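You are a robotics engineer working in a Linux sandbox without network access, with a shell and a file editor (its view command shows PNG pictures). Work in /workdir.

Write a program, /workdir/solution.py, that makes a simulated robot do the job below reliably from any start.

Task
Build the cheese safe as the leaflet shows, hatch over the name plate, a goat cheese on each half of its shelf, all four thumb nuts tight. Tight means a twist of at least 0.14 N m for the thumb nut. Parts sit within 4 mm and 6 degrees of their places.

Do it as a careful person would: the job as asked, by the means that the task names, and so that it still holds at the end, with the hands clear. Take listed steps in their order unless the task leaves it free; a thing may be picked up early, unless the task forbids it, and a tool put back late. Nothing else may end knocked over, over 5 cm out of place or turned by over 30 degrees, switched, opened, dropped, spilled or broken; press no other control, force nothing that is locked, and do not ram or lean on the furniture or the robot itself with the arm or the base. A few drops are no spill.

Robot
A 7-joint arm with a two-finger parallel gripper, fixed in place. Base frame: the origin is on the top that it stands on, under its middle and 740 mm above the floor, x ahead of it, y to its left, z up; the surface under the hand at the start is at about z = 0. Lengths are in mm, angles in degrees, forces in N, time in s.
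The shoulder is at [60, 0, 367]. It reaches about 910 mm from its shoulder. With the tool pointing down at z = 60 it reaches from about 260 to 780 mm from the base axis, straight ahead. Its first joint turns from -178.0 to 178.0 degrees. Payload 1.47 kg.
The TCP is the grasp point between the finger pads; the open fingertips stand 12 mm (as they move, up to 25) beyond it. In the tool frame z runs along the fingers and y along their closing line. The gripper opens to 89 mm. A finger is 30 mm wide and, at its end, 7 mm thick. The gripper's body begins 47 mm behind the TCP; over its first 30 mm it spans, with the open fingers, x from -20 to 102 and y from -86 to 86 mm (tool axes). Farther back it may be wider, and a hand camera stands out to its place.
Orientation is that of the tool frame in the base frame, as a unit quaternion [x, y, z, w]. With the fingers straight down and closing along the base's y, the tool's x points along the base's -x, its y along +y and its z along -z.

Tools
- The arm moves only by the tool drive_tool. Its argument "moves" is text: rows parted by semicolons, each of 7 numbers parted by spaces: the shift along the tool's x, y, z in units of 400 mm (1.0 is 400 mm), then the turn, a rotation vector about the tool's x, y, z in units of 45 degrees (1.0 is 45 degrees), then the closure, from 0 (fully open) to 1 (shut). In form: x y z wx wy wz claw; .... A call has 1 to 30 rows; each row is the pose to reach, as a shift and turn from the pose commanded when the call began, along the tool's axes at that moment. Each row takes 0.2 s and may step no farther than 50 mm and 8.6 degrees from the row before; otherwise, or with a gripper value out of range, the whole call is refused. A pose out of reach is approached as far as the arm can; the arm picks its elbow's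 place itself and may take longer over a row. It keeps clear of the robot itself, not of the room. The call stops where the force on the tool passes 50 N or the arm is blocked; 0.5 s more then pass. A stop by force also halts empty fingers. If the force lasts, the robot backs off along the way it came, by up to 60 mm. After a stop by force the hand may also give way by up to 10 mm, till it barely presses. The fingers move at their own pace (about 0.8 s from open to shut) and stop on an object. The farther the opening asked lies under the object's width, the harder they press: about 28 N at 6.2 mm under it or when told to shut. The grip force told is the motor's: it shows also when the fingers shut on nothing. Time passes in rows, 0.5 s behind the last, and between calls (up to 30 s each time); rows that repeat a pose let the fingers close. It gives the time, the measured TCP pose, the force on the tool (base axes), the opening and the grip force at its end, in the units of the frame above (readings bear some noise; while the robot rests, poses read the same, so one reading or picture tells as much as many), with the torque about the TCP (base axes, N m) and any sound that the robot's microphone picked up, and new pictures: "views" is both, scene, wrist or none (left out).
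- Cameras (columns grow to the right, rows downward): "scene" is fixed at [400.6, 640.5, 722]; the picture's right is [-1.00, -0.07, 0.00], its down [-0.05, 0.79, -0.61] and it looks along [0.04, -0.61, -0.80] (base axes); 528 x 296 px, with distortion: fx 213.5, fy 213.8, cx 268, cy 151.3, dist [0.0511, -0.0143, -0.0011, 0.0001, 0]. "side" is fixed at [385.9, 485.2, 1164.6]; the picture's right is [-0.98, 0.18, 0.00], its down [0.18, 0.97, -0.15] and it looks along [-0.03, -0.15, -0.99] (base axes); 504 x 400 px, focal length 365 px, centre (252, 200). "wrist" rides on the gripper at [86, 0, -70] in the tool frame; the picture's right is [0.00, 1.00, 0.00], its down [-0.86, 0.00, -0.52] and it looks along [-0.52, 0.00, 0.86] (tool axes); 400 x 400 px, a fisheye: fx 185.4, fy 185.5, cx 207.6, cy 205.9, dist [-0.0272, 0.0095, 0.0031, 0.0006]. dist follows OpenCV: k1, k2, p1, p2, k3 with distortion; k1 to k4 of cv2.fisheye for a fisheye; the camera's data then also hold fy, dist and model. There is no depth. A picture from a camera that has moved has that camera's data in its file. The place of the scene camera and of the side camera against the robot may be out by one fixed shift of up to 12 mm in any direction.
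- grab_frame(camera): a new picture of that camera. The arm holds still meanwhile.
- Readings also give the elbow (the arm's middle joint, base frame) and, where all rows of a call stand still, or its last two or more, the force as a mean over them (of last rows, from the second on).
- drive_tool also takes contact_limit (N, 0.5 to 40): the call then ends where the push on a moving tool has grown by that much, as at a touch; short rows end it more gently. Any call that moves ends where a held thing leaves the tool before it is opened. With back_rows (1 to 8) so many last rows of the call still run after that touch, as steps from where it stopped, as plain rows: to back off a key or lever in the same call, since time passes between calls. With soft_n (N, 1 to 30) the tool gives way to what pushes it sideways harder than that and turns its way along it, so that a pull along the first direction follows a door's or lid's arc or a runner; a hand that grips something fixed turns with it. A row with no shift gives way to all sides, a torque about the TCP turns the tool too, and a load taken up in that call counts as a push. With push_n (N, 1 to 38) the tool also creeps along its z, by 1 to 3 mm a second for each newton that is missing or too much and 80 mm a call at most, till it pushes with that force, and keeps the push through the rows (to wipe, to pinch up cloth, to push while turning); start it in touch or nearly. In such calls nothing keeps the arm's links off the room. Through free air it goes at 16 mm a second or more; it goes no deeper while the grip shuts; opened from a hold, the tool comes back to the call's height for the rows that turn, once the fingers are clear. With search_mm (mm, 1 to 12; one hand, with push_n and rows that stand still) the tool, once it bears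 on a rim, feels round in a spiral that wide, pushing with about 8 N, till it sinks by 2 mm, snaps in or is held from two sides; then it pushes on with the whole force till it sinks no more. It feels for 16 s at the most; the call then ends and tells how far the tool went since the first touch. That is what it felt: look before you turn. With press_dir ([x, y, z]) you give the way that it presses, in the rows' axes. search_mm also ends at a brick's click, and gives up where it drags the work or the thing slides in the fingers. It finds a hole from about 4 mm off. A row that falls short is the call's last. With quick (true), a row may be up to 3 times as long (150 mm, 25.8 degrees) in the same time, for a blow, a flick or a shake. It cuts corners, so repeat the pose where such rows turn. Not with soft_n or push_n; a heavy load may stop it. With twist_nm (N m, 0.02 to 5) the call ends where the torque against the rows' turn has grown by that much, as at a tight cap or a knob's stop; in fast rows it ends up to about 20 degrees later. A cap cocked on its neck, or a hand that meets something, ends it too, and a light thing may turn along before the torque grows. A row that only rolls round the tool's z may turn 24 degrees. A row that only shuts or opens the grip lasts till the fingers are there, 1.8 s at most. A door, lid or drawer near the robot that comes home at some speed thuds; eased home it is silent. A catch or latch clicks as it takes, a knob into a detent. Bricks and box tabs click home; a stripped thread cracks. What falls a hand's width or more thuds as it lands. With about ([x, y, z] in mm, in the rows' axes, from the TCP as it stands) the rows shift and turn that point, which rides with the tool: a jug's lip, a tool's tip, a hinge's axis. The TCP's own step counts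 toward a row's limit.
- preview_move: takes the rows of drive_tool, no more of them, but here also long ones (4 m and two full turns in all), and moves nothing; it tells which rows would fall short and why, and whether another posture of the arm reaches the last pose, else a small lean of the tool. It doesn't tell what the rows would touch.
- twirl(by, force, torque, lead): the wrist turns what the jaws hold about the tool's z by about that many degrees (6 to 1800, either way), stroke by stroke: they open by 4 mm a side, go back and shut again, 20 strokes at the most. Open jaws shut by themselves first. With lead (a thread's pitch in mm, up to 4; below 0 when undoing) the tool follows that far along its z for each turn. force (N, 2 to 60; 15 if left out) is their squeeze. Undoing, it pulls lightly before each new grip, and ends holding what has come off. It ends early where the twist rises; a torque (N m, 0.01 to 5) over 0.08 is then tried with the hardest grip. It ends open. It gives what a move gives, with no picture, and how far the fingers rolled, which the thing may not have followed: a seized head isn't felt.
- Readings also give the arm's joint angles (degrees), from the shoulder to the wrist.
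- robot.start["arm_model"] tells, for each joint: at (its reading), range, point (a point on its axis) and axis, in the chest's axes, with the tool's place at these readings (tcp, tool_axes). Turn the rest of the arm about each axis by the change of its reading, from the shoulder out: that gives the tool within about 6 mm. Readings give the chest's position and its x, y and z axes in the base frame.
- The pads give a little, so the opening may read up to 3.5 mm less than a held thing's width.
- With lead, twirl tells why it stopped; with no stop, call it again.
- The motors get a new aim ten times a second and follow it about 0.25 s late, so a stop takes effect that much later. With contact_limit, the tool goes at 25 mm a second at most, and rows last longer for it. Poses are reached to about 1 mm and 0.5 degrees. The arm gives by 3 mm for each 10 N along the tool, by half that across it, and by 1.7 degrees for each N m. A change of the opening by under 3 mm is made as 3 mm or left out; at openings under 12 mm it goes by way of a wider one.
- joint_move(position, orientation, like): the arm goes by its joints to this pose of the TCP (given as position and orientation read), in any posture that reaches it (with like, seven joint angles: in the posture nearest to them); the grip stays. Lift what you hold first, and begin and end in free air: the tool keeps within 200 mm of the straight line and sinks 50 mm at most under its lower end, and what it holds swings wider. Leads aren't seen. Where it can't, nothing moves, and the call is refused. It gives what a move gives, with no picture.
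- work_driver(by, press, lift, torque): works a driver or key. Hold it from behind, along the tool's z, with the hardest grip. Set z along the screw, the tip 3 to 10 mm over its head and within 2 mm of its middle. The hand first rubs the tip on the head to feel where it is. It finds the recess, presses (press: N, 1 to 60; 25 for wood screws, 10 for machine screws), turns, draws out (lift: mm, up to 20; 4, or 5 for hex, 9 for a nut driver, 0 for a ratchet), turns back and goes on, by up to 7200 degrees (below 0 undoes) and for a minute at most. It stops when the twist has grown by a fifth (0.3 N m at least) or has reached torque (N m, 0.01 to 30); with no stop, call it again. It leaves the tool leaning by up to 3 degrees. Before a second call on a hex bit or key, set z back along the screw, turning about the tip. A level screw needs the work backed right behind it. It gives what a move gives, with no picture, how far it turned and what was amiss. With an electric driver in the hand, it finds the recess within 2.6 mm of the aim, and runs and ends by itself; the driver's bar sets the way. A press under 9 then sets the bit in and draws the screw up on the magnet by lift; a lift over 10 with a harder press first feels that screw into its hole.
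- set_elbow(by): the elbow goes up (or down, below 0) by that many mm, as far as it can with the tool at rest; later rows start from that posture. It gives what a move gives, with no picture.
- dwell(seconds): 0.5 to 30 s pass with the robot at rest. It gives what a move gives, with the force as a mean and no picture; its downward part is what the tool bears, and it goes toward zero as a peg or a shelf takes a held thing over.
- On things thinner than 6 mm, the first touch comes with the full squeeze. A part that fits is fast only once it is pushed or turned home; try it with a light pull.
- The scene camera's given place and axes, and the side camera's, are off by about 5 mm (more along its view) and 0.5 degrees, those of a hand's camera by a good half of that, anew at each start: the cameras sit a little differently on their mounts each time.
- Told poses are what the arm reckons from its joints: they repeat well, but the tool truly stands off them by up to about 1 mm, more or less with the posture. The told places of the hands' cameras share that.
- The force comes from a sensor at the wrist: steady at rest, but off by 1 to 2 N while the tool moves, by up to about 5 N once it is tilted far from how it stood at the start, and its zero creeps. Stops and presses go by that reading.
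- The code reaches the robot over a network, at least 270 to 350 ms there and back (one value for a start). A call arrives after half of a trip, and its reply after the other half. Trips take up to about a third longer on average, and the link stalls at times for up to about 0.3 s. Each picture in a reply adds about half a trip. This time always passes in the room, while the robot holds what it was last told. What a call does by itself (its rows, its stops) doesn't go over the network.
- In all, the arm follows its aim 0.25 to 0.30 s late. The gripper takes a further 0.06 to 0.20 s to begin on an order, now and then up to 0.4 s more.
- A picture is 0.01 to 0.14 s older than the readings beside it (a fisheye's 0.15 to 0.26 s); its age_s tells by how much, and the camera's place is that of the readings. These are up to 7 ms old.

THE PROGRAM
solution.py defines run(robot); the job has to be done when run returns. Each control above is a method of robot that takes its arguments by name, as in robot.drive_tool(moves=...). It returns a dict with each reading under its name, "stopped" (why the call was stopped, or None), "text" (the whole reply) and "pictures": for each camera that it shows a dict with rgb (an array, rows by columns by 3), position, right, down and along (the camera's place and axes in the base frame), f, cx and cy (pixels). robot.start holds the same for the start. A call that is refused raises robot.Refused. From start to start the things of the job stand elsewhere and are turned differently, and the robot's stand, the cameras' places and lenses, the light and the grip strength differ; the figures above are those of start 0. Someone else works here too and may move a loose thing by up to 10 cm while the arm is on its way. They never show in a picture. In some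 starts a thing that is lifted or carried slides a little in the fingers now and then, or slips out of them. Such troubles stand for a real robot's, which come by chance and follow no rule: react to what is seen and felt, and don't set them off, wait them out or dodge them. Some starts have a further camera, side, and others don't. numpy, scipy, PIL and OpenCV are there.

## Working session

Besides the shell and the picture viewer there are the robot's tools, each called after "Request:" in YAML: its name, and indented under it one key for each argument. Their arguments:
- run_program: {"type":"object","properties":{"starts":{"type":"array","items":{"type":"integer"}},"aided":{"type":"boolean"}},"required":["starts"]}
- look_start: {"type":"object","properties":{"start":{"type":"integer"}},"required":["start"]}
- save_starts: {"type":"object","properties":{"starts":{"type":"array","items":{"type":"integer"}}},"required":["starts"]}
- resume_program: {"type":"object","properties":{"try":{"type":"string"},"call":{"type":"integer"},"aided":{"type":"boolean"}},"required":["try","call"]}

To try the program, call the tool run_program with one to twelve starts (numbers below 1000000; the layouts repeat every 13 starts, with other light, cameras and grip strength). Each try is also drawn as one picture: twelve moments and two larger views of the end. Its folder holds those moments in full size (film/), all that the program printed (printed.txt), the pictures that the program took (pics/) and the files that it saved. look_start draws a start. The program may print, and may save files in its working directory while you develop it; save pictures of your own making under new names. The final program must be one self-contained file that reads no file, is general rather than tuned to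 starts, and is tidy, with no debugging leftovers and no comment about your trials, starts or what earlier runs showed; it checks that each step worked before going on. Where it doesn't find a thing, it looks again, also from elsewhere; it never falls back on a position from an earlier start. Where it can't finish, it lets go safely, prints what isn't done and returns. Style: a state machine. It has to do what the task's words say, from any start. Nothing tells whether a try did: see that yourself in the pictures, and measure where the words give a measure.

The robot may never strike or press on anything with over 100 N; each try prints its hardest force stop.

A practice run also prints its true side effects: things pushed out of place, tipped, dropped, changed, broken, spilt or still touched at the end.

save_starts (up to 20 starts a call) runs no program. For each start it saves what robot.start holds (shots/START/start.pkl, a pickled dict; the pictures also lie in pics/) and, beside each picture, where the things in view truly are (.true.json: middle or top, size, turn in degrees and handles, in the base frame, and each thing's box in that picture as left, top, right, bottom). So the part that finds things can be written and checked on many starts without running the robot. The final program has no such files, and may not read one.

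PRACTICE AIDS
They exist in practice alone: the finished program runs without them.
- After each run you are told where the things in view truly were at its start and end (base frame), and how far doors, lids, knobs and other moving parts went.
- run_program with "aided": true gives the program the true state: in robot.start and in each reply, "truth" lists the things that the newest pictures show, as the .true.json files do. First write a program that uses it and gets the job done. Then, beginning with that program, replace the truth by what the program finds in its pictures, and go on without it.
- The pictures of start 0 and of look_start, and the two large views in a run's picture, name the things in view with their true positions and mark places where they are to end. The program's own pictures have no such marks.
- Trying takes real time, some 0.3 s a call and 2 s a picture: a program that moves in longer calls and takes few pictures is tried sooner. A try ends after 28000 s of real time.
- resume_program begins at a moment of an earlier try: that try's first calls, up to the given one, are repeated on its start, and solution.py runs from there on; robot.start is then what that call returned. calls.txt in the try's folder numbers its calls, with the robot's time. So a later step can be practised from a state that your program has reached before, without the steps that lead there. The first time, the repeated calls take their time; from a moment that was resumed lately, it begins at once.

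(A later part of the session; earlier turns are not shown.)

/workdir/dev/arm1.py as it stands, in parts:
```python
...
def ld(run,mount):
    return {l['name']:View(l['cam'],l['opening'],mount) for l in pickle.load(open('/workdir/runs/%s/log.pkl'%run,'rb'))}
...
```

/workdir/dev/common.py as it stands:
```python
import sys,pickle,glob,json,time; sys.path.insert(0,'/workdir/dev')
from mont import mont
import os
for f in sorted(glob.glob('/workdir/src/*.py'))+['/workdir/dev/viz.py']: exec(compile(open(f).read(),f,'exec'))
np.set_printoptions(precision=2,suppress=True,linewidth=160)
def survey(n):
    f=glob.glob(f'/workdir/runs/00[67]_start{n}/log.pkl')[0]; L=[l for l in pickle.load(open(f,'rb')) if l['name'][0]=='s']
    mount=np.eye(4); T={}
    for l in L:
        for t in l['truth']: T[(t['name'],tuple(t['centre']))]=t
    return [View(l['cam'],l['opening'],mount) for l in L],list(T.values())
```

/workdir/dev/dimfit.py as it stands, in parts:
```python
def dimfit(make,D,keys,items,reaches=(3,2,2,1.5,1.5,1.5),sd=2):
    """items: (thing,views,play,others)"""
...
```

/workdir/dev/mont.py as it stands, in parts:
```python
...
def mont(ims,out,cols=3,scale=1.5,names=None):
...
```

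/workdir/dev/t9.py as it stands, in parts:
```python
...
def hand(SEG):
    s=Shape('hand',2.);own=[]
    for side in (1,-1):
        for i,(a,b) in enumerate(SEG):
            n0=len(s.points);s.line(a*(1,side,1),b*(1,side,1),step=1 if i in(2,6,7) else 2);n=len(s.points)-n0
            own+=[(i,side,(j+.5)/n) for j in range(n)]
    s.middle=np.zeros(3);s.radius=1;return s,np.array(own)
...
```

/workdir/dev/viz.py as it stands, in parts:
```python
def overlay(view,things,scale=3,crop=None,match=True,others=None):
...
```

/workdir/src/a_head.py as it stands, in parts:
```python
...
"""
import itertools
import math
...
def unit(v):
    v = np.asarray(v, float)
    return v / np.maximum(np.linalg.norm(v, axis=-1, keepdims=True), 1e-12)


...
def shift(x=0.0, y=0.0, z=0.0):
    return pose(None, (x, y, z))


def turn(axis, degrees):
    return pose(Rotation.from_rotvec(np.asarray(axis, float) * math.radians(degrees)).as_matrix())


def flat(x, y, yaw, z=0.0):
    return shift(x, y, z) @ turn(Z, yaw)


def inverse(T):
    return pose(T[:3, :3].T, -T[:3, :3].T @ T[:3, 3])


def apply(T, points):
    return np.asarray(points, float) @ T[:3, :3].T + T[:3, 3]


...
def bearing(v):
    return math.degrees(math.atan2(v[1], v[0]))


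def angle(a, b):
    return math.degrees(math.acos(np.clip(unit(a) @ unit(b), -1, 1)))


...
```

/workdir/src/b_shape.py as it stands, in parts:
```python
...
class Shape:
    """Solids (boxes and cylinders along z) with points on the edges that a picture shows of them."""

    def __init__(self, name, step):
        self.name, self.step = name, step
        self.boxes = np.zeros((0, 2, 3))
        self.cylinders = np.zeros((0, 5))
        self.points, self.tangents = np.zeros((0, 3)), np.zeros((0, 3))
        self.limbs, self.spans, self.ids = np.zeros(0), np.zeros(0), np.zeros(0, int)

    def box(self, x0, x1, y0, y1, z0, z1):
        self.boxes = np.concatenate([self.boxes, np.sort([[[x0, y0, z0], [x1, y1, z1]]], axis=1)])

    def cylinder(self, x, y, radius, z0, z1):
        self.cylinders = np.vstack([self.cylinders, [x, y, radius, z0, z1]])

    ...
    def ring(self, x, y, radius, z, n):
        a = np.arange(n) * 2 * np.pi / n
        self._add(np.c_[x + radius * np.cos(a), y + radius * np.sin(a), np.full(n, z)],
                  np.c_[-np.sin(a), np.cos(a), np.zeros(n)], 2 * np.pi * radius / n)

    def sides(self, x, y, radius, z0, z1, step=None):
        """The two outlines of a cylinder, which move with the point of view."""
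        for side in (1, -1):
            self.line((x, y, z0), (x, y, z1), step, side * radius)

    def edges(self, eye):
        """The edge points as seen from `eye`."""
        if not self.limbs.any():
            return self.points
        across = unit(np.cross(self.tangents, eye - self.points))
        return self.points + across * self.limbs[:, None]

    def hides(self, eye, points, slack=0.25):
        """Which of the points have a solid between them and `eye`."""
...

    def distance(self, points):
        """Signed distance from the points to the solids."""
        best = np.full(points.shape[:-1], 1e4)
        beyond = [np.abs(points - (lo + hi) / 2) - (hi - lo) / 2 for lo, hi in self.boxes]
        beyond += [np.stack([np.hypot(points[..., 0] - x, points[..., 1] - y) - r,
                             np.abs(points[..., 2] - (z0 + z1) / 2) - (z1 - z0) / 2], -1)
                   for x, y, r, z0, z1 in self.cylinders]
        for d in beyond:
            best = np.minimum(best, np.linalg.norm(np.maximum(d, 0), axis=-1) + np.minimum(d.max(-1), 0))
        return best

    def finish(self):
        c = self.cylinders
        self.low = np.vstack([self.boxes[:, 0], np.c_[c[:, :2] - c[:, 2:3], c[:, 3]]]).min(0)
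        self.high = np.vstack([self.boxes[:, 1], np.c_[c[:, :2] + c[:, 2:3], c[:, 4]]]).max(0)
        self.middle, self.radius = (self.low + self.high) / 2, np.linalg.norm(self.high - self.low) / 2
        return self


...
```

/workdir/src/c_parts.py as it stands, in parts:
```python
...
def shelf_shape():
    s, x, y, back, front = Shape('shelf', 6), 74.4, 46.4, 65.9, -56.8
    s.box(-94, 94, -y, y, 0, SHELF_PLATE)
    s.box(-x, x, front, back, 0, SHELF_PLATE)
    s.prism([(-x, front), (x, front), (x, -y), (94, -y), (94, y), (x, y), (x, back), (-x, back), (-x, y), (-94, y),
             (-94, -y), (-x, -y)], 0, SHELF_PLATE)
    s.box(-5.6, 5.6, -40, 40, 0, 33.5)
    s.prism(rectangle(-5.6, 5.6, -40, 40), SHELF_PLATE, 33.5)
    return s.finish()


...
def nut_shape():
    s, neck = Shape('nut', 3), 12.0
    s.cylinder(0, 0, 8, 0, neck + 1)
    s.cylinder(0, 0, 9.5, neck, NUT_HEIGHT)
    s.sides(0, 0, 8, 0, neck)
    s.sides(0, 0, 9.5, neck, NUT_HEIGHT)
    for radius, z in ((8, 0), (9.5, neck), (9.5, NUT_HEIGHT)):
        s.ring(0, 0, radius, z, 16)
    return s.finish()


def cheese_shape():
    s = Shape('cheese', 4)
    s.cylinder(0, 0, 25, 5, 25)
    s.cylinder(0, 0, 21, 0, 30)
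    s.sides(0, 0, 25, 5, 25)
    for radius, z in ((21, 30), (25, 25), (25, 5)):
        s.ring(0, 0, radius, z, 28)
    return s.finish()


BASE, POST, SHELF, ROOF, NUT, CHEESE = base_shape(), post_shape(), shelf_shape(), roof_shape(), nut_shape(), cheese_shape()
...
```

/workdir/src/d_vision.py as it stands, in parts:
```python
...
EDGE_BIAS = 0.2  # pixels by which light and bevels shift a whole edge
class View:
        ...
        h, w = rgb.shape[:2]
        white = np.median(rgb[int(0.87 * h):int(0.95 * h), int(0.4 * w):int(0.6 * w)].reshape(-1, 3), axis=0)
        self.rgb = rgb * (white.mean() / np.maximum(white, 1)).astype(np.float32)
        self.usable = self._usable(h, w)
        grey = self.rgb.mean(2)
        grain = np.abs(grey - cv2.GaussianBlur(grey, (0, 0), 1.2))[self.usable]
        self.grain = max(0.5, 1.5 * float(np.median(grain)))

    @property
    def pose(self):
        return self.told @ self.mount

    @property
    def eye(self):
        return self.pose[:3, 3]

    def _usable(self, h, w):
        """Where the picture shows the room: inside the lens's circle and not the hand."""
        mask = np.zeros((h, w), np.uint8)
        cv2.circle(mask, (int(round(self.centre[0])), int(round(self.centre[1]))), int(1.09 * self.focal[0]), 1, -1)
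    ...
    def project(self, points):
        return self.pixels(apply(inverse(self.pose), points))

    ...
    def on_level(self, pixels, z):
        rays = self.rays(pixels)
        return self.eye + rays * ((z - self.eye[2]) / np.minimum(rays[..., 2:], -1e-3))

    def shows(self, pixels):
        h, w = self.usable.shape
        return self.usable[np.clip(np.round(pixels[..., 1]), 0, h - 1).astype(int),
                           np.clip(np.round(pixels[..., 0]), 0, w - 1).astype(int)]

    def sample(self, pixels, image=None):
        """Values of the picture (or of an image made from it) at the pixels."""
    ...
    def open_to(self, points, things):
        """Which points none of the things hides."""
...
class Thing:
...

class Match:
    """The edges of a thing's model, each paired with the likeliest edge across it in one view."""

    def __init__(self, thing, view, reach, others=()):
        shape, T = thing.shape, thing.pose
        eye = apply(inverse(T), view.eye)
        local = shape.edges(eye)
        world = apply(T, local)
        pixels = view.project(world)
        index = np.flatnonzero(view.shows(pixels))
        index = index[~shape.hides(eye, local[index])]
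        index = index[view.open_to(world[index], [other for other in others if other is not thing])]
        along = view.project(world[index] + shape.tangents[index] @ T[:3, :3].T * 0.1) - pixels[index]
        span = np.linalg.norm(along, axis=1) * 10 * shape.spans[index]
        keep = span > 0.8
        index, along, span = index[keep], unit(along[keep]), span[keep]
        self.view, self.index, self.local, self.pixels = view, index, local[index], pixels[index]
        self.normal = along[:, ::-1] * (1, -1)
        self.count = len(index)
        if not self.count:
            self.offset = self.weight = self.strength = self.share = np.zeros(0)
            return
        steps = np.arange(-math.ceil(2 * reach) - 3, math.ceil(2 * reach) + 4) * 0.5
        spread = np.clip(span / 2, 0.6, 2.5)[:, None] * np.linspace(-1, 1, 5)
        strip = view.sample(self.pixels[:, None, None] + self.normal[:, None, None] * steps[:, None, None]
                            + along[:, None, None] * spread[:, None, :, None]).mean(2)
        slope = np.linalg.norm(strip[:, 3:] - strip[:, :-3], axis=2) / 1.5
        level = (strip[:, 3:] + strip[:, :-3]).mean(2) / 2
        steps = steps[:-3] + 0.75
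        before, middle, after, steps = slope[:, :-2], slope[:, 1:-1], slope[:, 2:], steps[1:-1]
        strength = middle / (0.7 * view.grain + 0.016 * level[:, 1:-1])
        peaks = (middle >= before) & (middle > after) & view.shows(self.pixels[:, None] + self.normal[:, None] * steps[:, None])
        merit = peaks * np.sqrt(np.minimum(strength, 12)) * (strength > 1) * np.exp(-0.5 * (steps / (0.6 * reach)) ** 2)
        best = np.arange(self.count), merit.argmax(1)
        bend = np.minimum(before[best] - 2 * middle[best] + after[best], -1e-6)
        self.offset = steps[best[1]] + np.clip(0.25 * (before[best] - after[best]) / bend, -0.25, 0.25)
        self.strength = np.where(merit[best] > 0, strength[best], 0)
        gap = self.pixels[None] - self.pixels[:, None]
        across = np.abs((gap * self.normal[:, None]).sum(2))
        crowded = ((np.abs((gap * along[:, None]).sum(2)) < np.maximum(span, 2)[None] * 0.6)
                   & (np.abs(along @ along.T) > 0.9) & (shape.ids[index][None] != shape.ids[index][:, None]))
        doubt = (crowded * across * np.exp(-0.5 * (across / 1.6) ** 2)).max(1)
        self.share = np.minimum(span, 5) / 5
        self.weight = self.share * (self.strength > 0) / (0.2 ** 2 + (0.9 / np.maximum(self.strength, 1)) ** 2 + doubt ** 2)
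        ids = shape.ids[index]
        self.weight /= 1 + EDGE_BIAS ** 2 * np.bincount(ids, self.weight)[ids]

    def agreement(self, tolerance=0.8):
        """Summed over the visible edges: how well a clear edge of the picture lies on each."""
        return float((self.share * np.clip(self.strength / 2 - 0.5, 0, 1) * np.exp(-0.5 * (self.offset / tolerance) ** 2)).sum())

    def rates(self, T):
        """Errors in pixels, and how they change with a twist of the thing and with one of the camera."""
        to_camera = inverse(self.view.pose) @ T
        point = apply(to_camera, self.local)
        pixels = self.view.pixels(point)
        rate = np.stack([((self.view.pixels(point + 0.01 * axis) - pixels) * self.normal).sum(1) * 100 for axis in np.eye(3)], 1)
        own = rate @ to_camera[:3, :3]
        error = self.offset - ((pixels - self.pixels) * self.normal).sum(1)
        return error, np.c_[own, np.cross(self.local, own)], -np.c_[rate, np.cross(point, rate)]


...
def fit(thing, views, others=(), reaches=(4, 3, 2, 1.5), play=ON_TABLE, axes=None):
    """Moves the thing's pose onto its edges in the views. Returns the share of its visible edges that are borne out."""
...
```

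View /workdir/v/a.png

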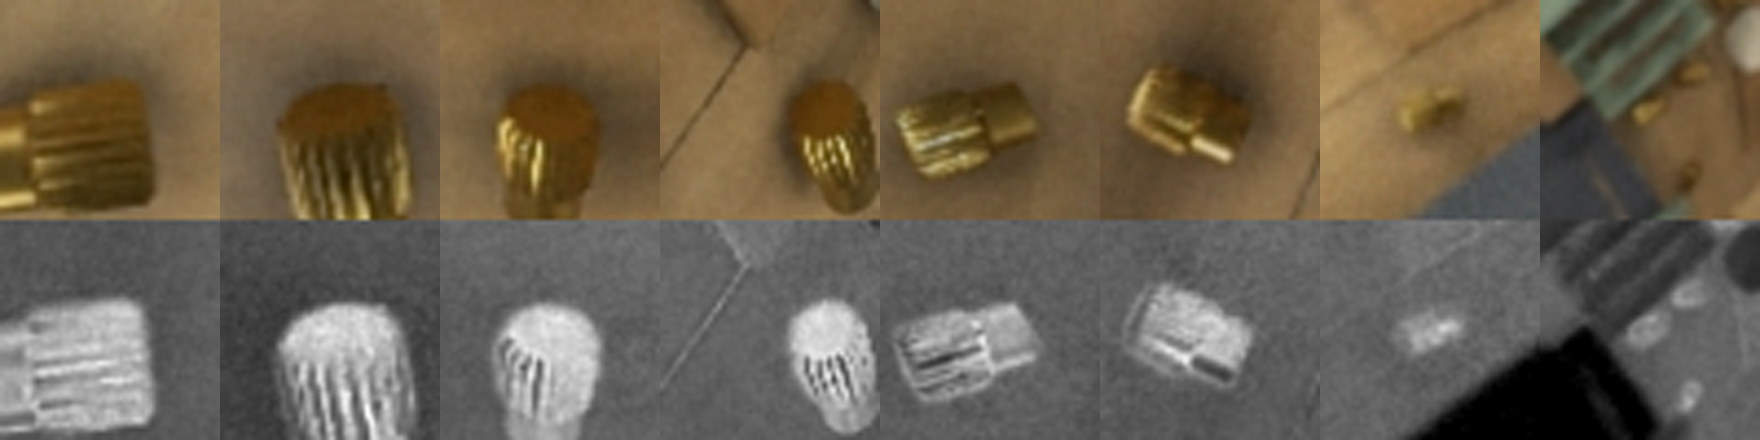

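```bash
cd /workdir && python - <<'E'
p='/workdir/src/d_vision.py';s=open(p).read()
a=s.index('class Match:');b=s.index('    def agreement')
s=s[:a]+'''class Match:
    """The edges of a thing's model, each paired with the likeliest edge across it in one view."""

    def __init__(self, thing, view, reach, others=()):
        shape, T = thing.shape, thing.pose
        eye = apply(inverse(T), view.eye)
        local = shape.edges(eye)
        world = apply(T, local)
        pixels = view.project(world)
        index = np.flatnonzero(view.shows(pixels))
        index = index[~shape.hides(eye, local[index])]
        index = index[view.open_to(world[index], [other for other in others if other is not thing])]
        along = view.project(world[index] + shape.tangents[index] @ T[:3, :3].T * 0.1) - pixels[index]
        span = np.linalg.norm(along, axis=1) * 10 * shape.spans[index]
        inside = shape.inner_side(eye, local[index], shape.tangents[index]) if shape.tint else np.ones(len(index))
        keep = (span > 0.8) & (inside != 0)
        index, along, span, inside = index[keep], unit(along[keep]), span[keep], inside[keep]
        self.view, self.index, self.local, self.pixels = view, index, local[index], pixels[index]
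        self.normal = along[:, ::-1] * (1, -1) * inside[:, None]
        self.count, self.share = len(index), np.minimum(span, 5) / 5
        if not self.count:
            self.offset = self.weight = self.strength = np.zeros(0)
            return
        self._search(shape.tint, along, span, reach)
        ids = shape.ids[index]
        gap = self.pixels[None] - self.pixels[:, None]
        across = np.abs((gap * self.normal[:, None]).sum(2))
        crowded = ((np.abs((gap * along[:, None]).sum(2)) < np.maximum(span, 2)[None] * 0.6)
                   & (np.abs(along @ along.T) > 0.9) & (ids[None] != ids[:, None]))
        doubt = (crowded * across * np.exp(-0.5 * (across / 1.6) ** 2)).max(1)
        self.weight = self.share * (self.strength > 0) / (0.2 ** 2 + (0.9 / np.maximum(self.strength, 1)) ** 2 + doubt ** 2)
        self.weight /= 1 + EDGE_BIAS ** 2 * np.bincount(ids, self.weight)[ids]

    def _search(self, tint, along, span, reach):
        view = self.view
        steps = np.arange(-math.ceil(2 * reach) - 3, math.ceil(2 * reach) + 4) * 0.5
        spread = np.clip(span / 2, 0.6, 2.5)[:, None] * np.linspace(-1, 1, 5)
        grid = (self.pixels[:, None, None] + self.normal[:, None, None] * steps[:, None, None]
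                + along[:, None, None] * spread[:, None, :, None])
        if tint:
            strip = tint * view.sample(grid, view.yellow).mean(2)
            slope = np.maximum(strip[:, 3:] - strip[:, :-3], 0) / 1.5
            strength = slope / (0.012 + 0.003 * view.grain)
        else:
            strip = view.sample(grid).mean(2)
            slope = np.linalg.norm(strip[:, 3:] - strip[:, :-3], axis=2) / 1.5
            strength = slope / (0.7 * view.grain + 0.008 * (strip[:, 3:] + strip[:, :-3]).mean(2))
        before, middle, after, strength, steps = slope[:, :-2], slope[:, 1:-1], slope[:, 2:], strength[:, 1:-1], steps[1:-4] + 0.75
        peaks = (middle >= before) & (middle > after) & view.shows(self.pixels[:, None] + self.normal[:, None] * steps[:, None])
        merit = peaks * np.sqrt(np.minimum(strength, 12)) * (strength > 1) * np.exp(-0.5 * (steps / (0.6 * reach)) ** 2)
        best = np.arange(self.count), merit.argmax(1)
        bend = np.minimum(before[best] - 2 * middle[best] + after[best], -1e-6)
        self.offset = steps[best[1]] + np.clip(0.25 * (before[best] - after[best]) / bend, -0.25, 0.25)
        self.strength = np.where(merit[best] > 0, strength[best], 0)

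'''+s[b:]
s=s.replace('''    @property
    def pose(self):
        return self.told @ self.mount
''','''    @functools.cached_property
    def yellow(self):
        """How yellow each pixel is: about 0.15 for cheese, 0.4 for wood and 0.7 for brass, whose glints are filled in."""
        _, green, blue = cv2.GaussianBlur(self.rgb, (0, 0), 0.6).transpose(2, 0, 1)
        return cv2.morphologyEx((green - blue) / (green + 8), cv2.MORPH_CLOSE, np.ones((3, 3), np.uint8))

    @property
    def pose(self):
        return self.told @ self.mount
''')
open(p,'w').write(s)
p='/workdir/src/a_head.py';s=open(p).read();s=s.replace('import itertools','import functools\nimport itertools');open(p,'w').write(s)
p='/workdir/src/b_shape.py';s=open(p).read()
s=s.replace('''a picture shows of them."""

    def __init__(self, name, step):
        self.name, self.step = name, step
''','''a picture shows of them.

    A shape with a tint is found by its outline alone, as a patch that is yellower (1) or paler (-1) than wood."""

    def __init__(self, name, step, tint=0):
        self.name, self.step, self.tint = name, step, tint
''')
s=s.replace('''    def distance(self, points):''','''    def inner_side(self, eye, points, tangents):
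        """For edge points on the outline, the side (1 or -1) on which the solids lie; 0 for other points."""
        ray = points - eye
        across = unit(np.cross(tangents, ray)) * 1.3
        return self.hides(eye, eye + 2 * (ray + across)).astype(int) - self.hides(eye, eye + 2 * (ray - across))

    def distance(self, points):''')
open(p,'w').write(s)
p='/workdir/src/c_parts.py';s=open(p).read()
s=s.replace("Shape('nut', 3)","Shape('nut', 2.5, tint=1)").replace("Shape('cheese', 4)","Shape('cheese', 4, tint=-1)")
s=s.replace("74.4, 46.4, 65.9, -56.8","74.4, 46.4, 66.0, -57.0").replace("33.5","33")
open(p,'w').write(s)
E
cat >> dev/arm1.py <<'E'
def lying(x,y,yaw,z=9.,tilt=90): return flat(x,y,yaw,z)@turn(Y,tilt)@shift(0,0,-14)
def findnut(views,xy,play=((6,6,.5),(20,3,20))):
    R=[]
    for yaw in range(0,360,30):
        t=Thing(NUT,lying(*xy,yaw)); R.append((fit(t,views,reaches=(6,4,3,2),play=play,axes=flat(0,0,yaw)),t))
    R.sort(key=lambda r:-r[0]); t=R[0][1]; flip=max([s for s,u in R if u.pose[:3,2]@t.pose[:3,2]<0],default=0)
    print('nut %.2f flip %.2f'%(R[0][0],flip),t.middle,'yaw %.1f tilt %.1f'%(bearing(t.pose[:3,2]),angle(t.pose[:3,2],Z))); return t
E
cat > dev/t15.py <<'E'
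exec(open('/workdir/dev/common.py').read())
for f in('arm1','dimfit'): exec(open(f'/workdir/dev/{f}.py').read())
MO=pickle.load(open('dev/hand.pkl','rb'))[1];mount=MO[2]
V=ld('010_start2',mount);V.update(ld('008_start2',mount));V.update(ld('011_start2',mount))
W=[V[k] for k in('p5082','g0','s01','s11','p')];items=[]
for k,px in (('p5082',(231,83)),('p5082',(288,68)),('p5082',(342,152)),('g0',(255,83))):
    xy=V[k].on_level(np.array(px,float),9)[:2];t=findnut(W,xy);items.append((t,W,((3,3,1),(3,3,3)),[]))
def make(D):
    g=type('D',(),D);s=Shape('nut',2.5,1);s.cylinder(0,0,g.a,0,g.n+1);s.cylinder(0,0,g.b,g.n,g.h);s.sides(0,0,g.a,0,g.n);s.sides(0,0,g.b,g.n,g.h)
    for r,z in((g.a,0),(g.b,g.n),(g.b,g.h)): s.ring(0,0,r,z,16)
    return s.finish()
dimfit(make,dict(a=8,b=9.5,n=12,h=28),list('abnh'),items)
for t,*_ in items: print(t.middle,angle(t.pose[:3,2],Z))
mont([overlay(v,[t],6,'auto') for t,*_ in items for v in W[:4] if Match(t,v,1).count],'v/a.png',6,1)
E
python dev/t15.py
```

```text
nut 0.64 flip 0.48 [586.17 223.62  11.25] yaw 80.7 tilt 84.0
nut 0.62 flip 0.49 [572.59 157.06   9.68] yaw 42.5 tilt 88.4
nut 0.40 flip 0.34 [447.86 137.21   9.61] yaw 156.2 tilt 88.2
nut 0.58 flip 0.43 [615.51  18.99  10.35] yaw -4.0 tilt 87.2
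mad 0.36 a=8.04(0.09) b=9.99(0.08) n=11.55(0.30) h=27.61(0.19)
[586.21 223.6   11.21] 84.70883041695402
[572.43 157.33  10.18] 87.26629704987317
[448.   137.29   9.86] 88.23199818341129
[615.42  19.55  10.97] 86.89515546921915
```

View /workdir/v/a.png

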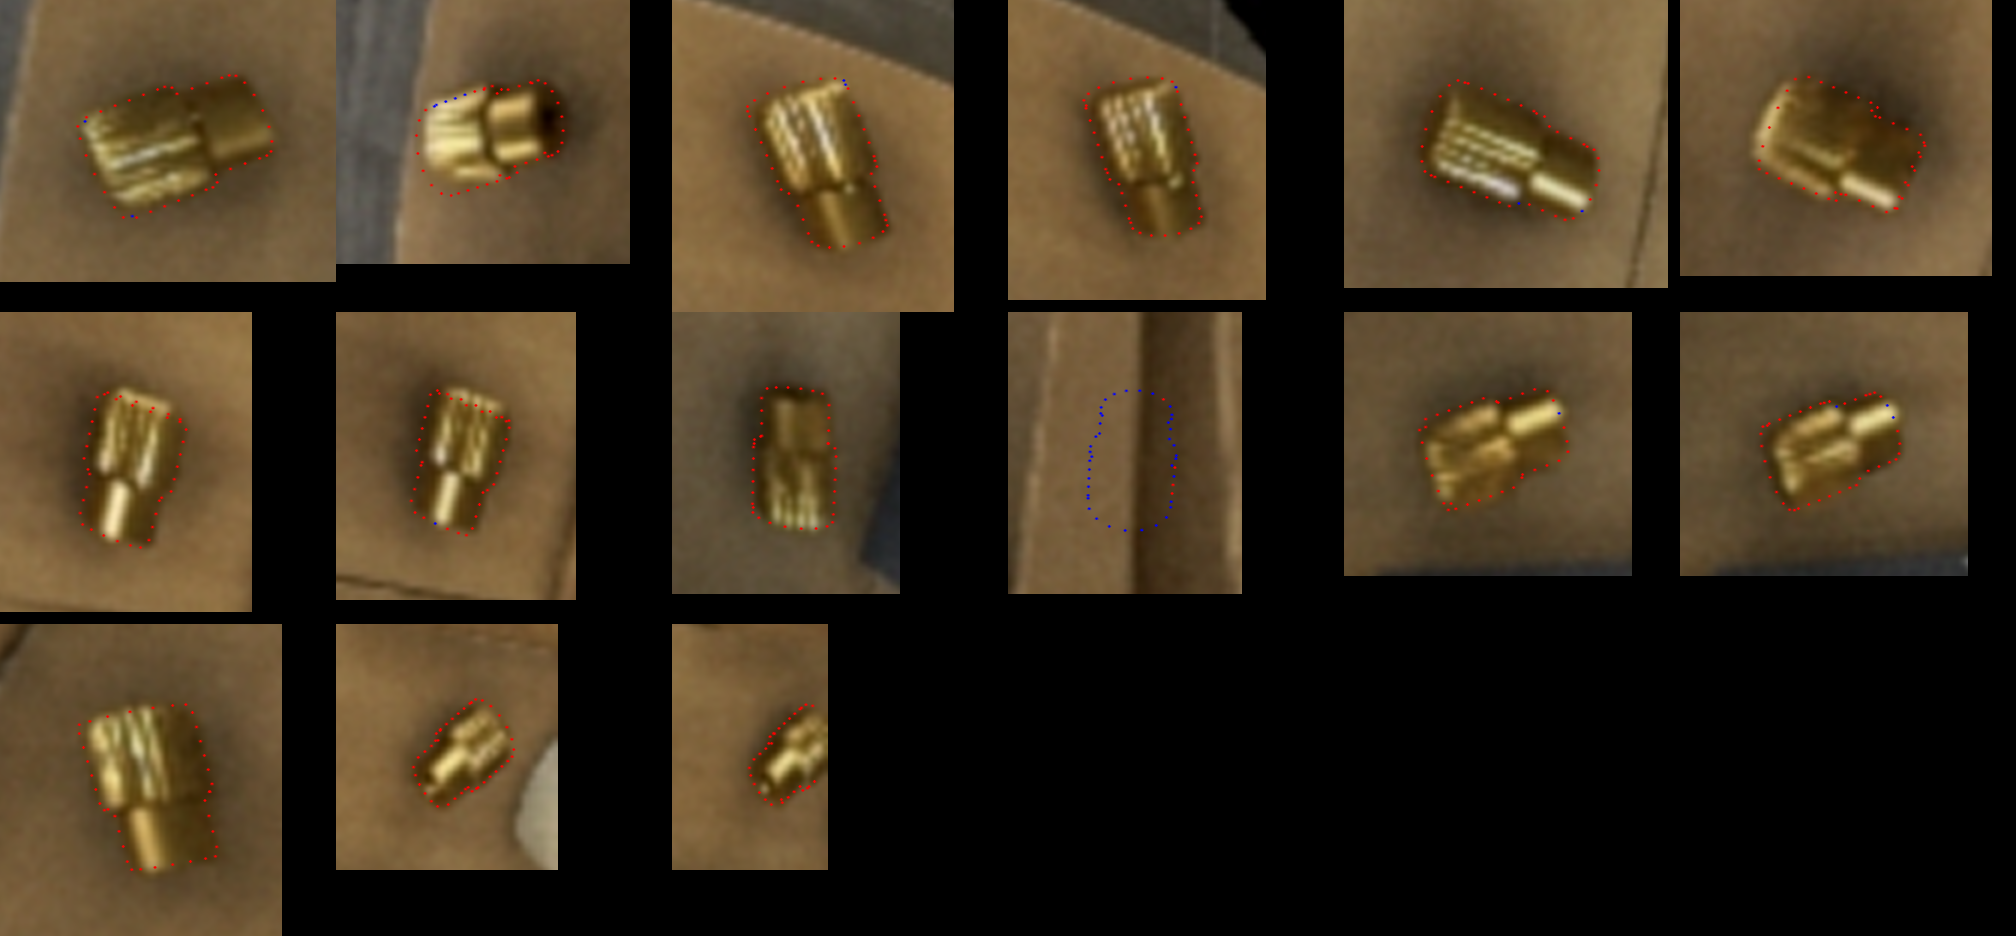

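```bash
cd /workdir && wc -l src/* dev/* 2>/dev/null | tail -50 && cat src/a_head.py src/b_shape.py
```

```text
    95 src/a_head.py
   112 src/b_shape.py
   101 src/c_parts.py
   260 src/d_vision.py
    50 dev/arm0.py
    88 dev/arm1.py
     2 dev/cal004.pkl
     2 dev/cal004b.pkl
    11 dev/common.py
    26 dev/dimfit.py
    14 dev/dims.py
    48 dev/dims2.py
    32 dev/dims3.py
    24 dev/dims4.py
    54 dev/e1.py
    18 dev/e2.py
    12 dev/e3.py
    31 dev/e4.py
    19 dev/e5.py
    19 dev/e6.py
     8 dev/hand.pkl
    18 dev/hand.py
    40 dev/kin0.py
    14 dev/leaf.py
    51 dev/lib0.py
     4 dev/m.py
     2 dev/mk.sh
    11 dev/mont.py
    14 dev/mounts0.pkl
    48 dev/shapes0.py
     5 dev/t1.py
     6 dev/t10.py
     7 dev/t11.py
     6 dev/t12.py
    23 dev/t13.py
    10 dev/t14.py
    14 dev/t15.py
    19 dev/t2.py
    11 dev/t3.py
     9 dev/t4.py
    19 dev/t5.py
    43 dev/t6.py
     7 dev/t7.py
    12 dev/t8.py
    48 dev/t9.py
     9 dev/tr.py
    12 dev/viz.py
  1488 total
"""Builds the cheese safe of the leaflet.

A state machine (class Builder) works through the leaflet's steps. Parts are found and measured by fitting edge
models to pictures of the wrist camera, moves are planned against those models, and joints are made by touch.
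Lengths are in mm, angles in degrees, forces in N; a pose is a 4 x 4 matrix.
"""
import functools
import itertools
import math

import cv2
import numpy as np
from scipy import ndimage
from scipy.spatial.transform import Rotation

X, Y, Z = np.eye(3)


# ---------------------------------------------------------------- poses

def unit(v):
    v = np.asarray(v, float)
    return v / np.maximum(np.linalg.norm(v, axis=-1, keepdims=True), 1e-12)


def pose(rot=None, at=(0, 0, 0)):
    T = np.eye(4)
    if rot is not None:
        T[:3, :3] = rot
    T[:3, 3] = at
    return T


def shift(x=0.0, y=0.0, z=0.0):
    return pose(None, (x, y, z))


def turn(axis, degrees):
    return pose(Rotation.from_rotvec(np.asarray(axis, float) * math.radians(degrees)).as_matrix())


def flat(x, y, yaw, z=0.0):
    return shift(x, y, z) @ turn(Z, yaw)


def inverse(T):
    return pose(T[:3, :3].T, -T[:3, :3].T @ T[:3, 3])


def apply(T, points):
    return np.asarray(points, float) @ T[:3, :3].T + T[:3, 3]


def twist(v):
    """The pose for a shift v[:3] and a rotation vector v[3:] in radians."""
    return pose(Rotation.from_rotvec(v[3:]).as_matrix(), v[:3])


def untwist(T):
    return np.r_[T[:3, 3], Rotation.from_matrix(T[:3, :3]).as_rotvec()]


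def apart(A, B):
    """Distance and angle between two poses."""
    v = untwist(inverse(A) @ B)
    return np.linalg.norm(v[:3]), math.degrees(np.linalg.norm(v[3:]))


def blend(A, B, share):
    return A @ twist(untwist(inverse(A) @ B) * share)


def bearing(v):
    return math.degrees(math.atan2(v[1], v[0]))


def angle(a, b):
    return math.degrees(math.acos(np.clip(unit(a) @ unit(b), -1, 1)))


def wrap(degrees, period=360.0):
    return (degrees + period / 2) % period - period / 2


def levelled(T):
    """The pose turned about its origin, the short way, until its z axis points straight up."""
    axis = np.cross(T[:3, 2], Z)
    return pose(turn(unit(axis), angle(T[:3, 2], Z))[:3, :3] @ T[:3, :3], T[:3, 3])


def downward(at, yaw, lean=0.0):
    """A tool pose with the fingers down, the camera on the side `yaw`, the fingertips swung to that side by `lean`."""
    return flat(at[0], at[1], yaw, at[2]) @ turn(X, 180) @ turn(Y, lean)


# ---------------------------------------------------------------- models of the things

class Shape:
    """Solids (boxes and cylinders along z) with points on the edges that a picture shows of them.

    A shape with a tint is found by its outline alone, as a patch that is yellower (1) or paler (-1) than wood."""

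    def __init__(self, name, step, tint=0):
        self.name, self.step, self.tint = name, step, tint
        self.boxes = np.zeros((0, 2, 3))
        self.cylinders = np.zeros((0, 5))
        self.points, self.tangents = np.zeros((0, 3)), np.zeros((0, 3))
        self.limbs, self.spans, self.ids = np.zeros(0), np.zeros(0), np.zeros(0, int)

    def box(self, x0, x1, y0, y1, z0, z1):
        self.boxes = np.concatenate([self.boxes, np.sort([[[x0, y0, z0], [x1, y1, z1]]], axis=1)])

    def cylinder(self, x, y, radius, z0, z1):
        self.cylinders = np.vstack([self.cylinders, [x, y, radius, z0, z1]])

    def _add(self, points, tangents, span, limb=0.0):
        n = len(points)
        self.ids = np.r_[self.ids, np.full(n, self.ids.max(initial=-1) + 1)]
        self.points = np.vstack([self.points, points])
        self.tangents = np.vstack([self.tangents, np.broadcast_to(tangents, (n, 3))])
        self.limbs, self.spans = np.r_[self.limbs, np.full(n, limb)], np.r_[self.spans, np.full(n, span)]

    def line(self, a, b, step=None, limb=0.0):
        a, b = np.array(a, float), np.array(b, float)
        length = np.linalg.norm(b - a)
        n = max(1, int(length / (step or self.step) + 0.37))
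        self._add(a + np.outer((np.arange(n) + 0.5) / n, b - a), unit(b - a), length / n, limb)

    def loop(self, corners, z, step=None):
        for a, b in zip(corners, corners[1:] + corners[:1]):
            self.line((*a, z), (*b, z), step)

    def prism(self, corners, z0, z1, step=None):
        self.loop(corners, z0, step)
        self.loop(corners, z1, step)
        for corner in corners:
            self.line((*corner, z0), (*corner, z1), step)

    def ring(self, x, y, radius, z, n):
        a = np.arange(n) * 2 * np.pi / n
        self._add(np.c_[x + radius * np.cos(a), y + radius * np.sin(a), np.full(n, z)],
                  np.c_[-np.sin(a), np.cos(a), np.zeros(n)], 2 * np.pi * radius / n)

    def sides(self, x, y, radius, z0, z1, step=None):
        """The two outlines of a cylinder, which move with the point of view."""
        for side in (1, -1):
            self.line((x, y, z0), (x, y, z1), step, side * radius)

    def edges(self, eye):
        """The edge points as seen from `eye`."""
        if not self.limbs.any():
            return self.points
        across = unit(np.cross(self.tangents, eye - self.points))
        return self.points + across * self.limbs[:, None]

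    def hides(self, eye, points, slack=0.25):
        """Which of the points have a solid between them and `eye`."""
        ray = points - eye
        ray = np.where(np.abs(ray) < 1e-9, 1e-9, ray)
        end = (1 - 0.6 / np.linalg.norm(ray, axis=1))[:, None]
        hidden = np.zeros(len(points), bool)
        if len(self.boxes):
            t0 = (self.boxes[:, 0] + slack - eye) / ray[:, None]
            t1 = (self.boxes[:, 1] - slack - eye) / ray[:, None]
            enter, leave = np.minimum(t0, t1).max(2), np.maximum(t0, t1).min(2)
            hidden |= ((enter < leave) & (enter < end) & (leave > 0)).any(1)
        if len(self.cylinders):
            c = self.cylinders
            offset = eye[:2] - c[:, :2]
            a, b = (ray[:, :2] ** 2).sum(1)[:, None], ray[:, :2] @ offset.T
            gap = b * b - a * ((offset ** 2).sum(1) - (c[:, 2] - slack) ** 2)
            root = np.sqrt(np.maximum(gap, 0))
            t0, t1 = (c[:, 3] + slack - eye[2]) / ray[:, 2:], (c[:, 4] - slack - eye[2]) / ray[:, 2:]
            enter = np.maximum((-b - root) / a, np.minimum(t0, t1))
            leave = np.minimum((-b + root) / a, np.maximum(t0, t1))
            hidden |= ((gap > 0) & (enter < leave) & (enter < end) & (leave > 0)).any(1)
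        return hidden

    def inner_side(self, eye, points, tangents):
        """For edge points on the outline, the side (1 or -1) on which the solids lie; 0 for other points."""
        ray = points - eye
        across = unit(np.cross(tangents, ray)) * 1.3
        return self.hides(eye, eye + 2 * (ray + across)).astype(int) - self.hides(eye, eye + 2 * (ray - across))

    def distance(self, points):
        """Signed distance from the points to the solids."""
        best = np.full(points.shape[:-1], 1e4)
        beyond = [np.abs(points - (lo + hi) / 2) - (hi - lo) / 2 for lo, hi in self.boxes]
        beyond += [np.stack([np.hypot(points[..., 0] - x, points[..., 1] - y) - r,
                             np.abs(points[..., 2] - (z0 + z1) / 2) - (z1 - z0) / 2], -1)
                   for x, y, r, z0, z1 in self.cylinders]
        for d in beyond:
            best = np.minimum(best, np.linalg.norm(np.maximum(d, 0), axis=-1) + np.minimum(d.max(-1), 0))
        return best

    def finish(self):
        c = self.cylinders
        self.low = np.vstack([self.boxes[:, 0], np.c_[c[:, :2] - c[:, 2:3], c[:, 3]]]).min(0)
        self.high = np.vstack([self.boxes[:, 1], np.c_[c[:, :2] + c[:, 2:3], c[:, 4]]]).max(0)
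        self.middle, self.radius = (self.low + self.high) / 2, np.linalg.norm(self.high - self.low) / 2
        return self


def rectangle(x0, x1, y0, y1):
    return [(x0, y0), (x1, y0), (x1, y1), (x0, y1)]
```

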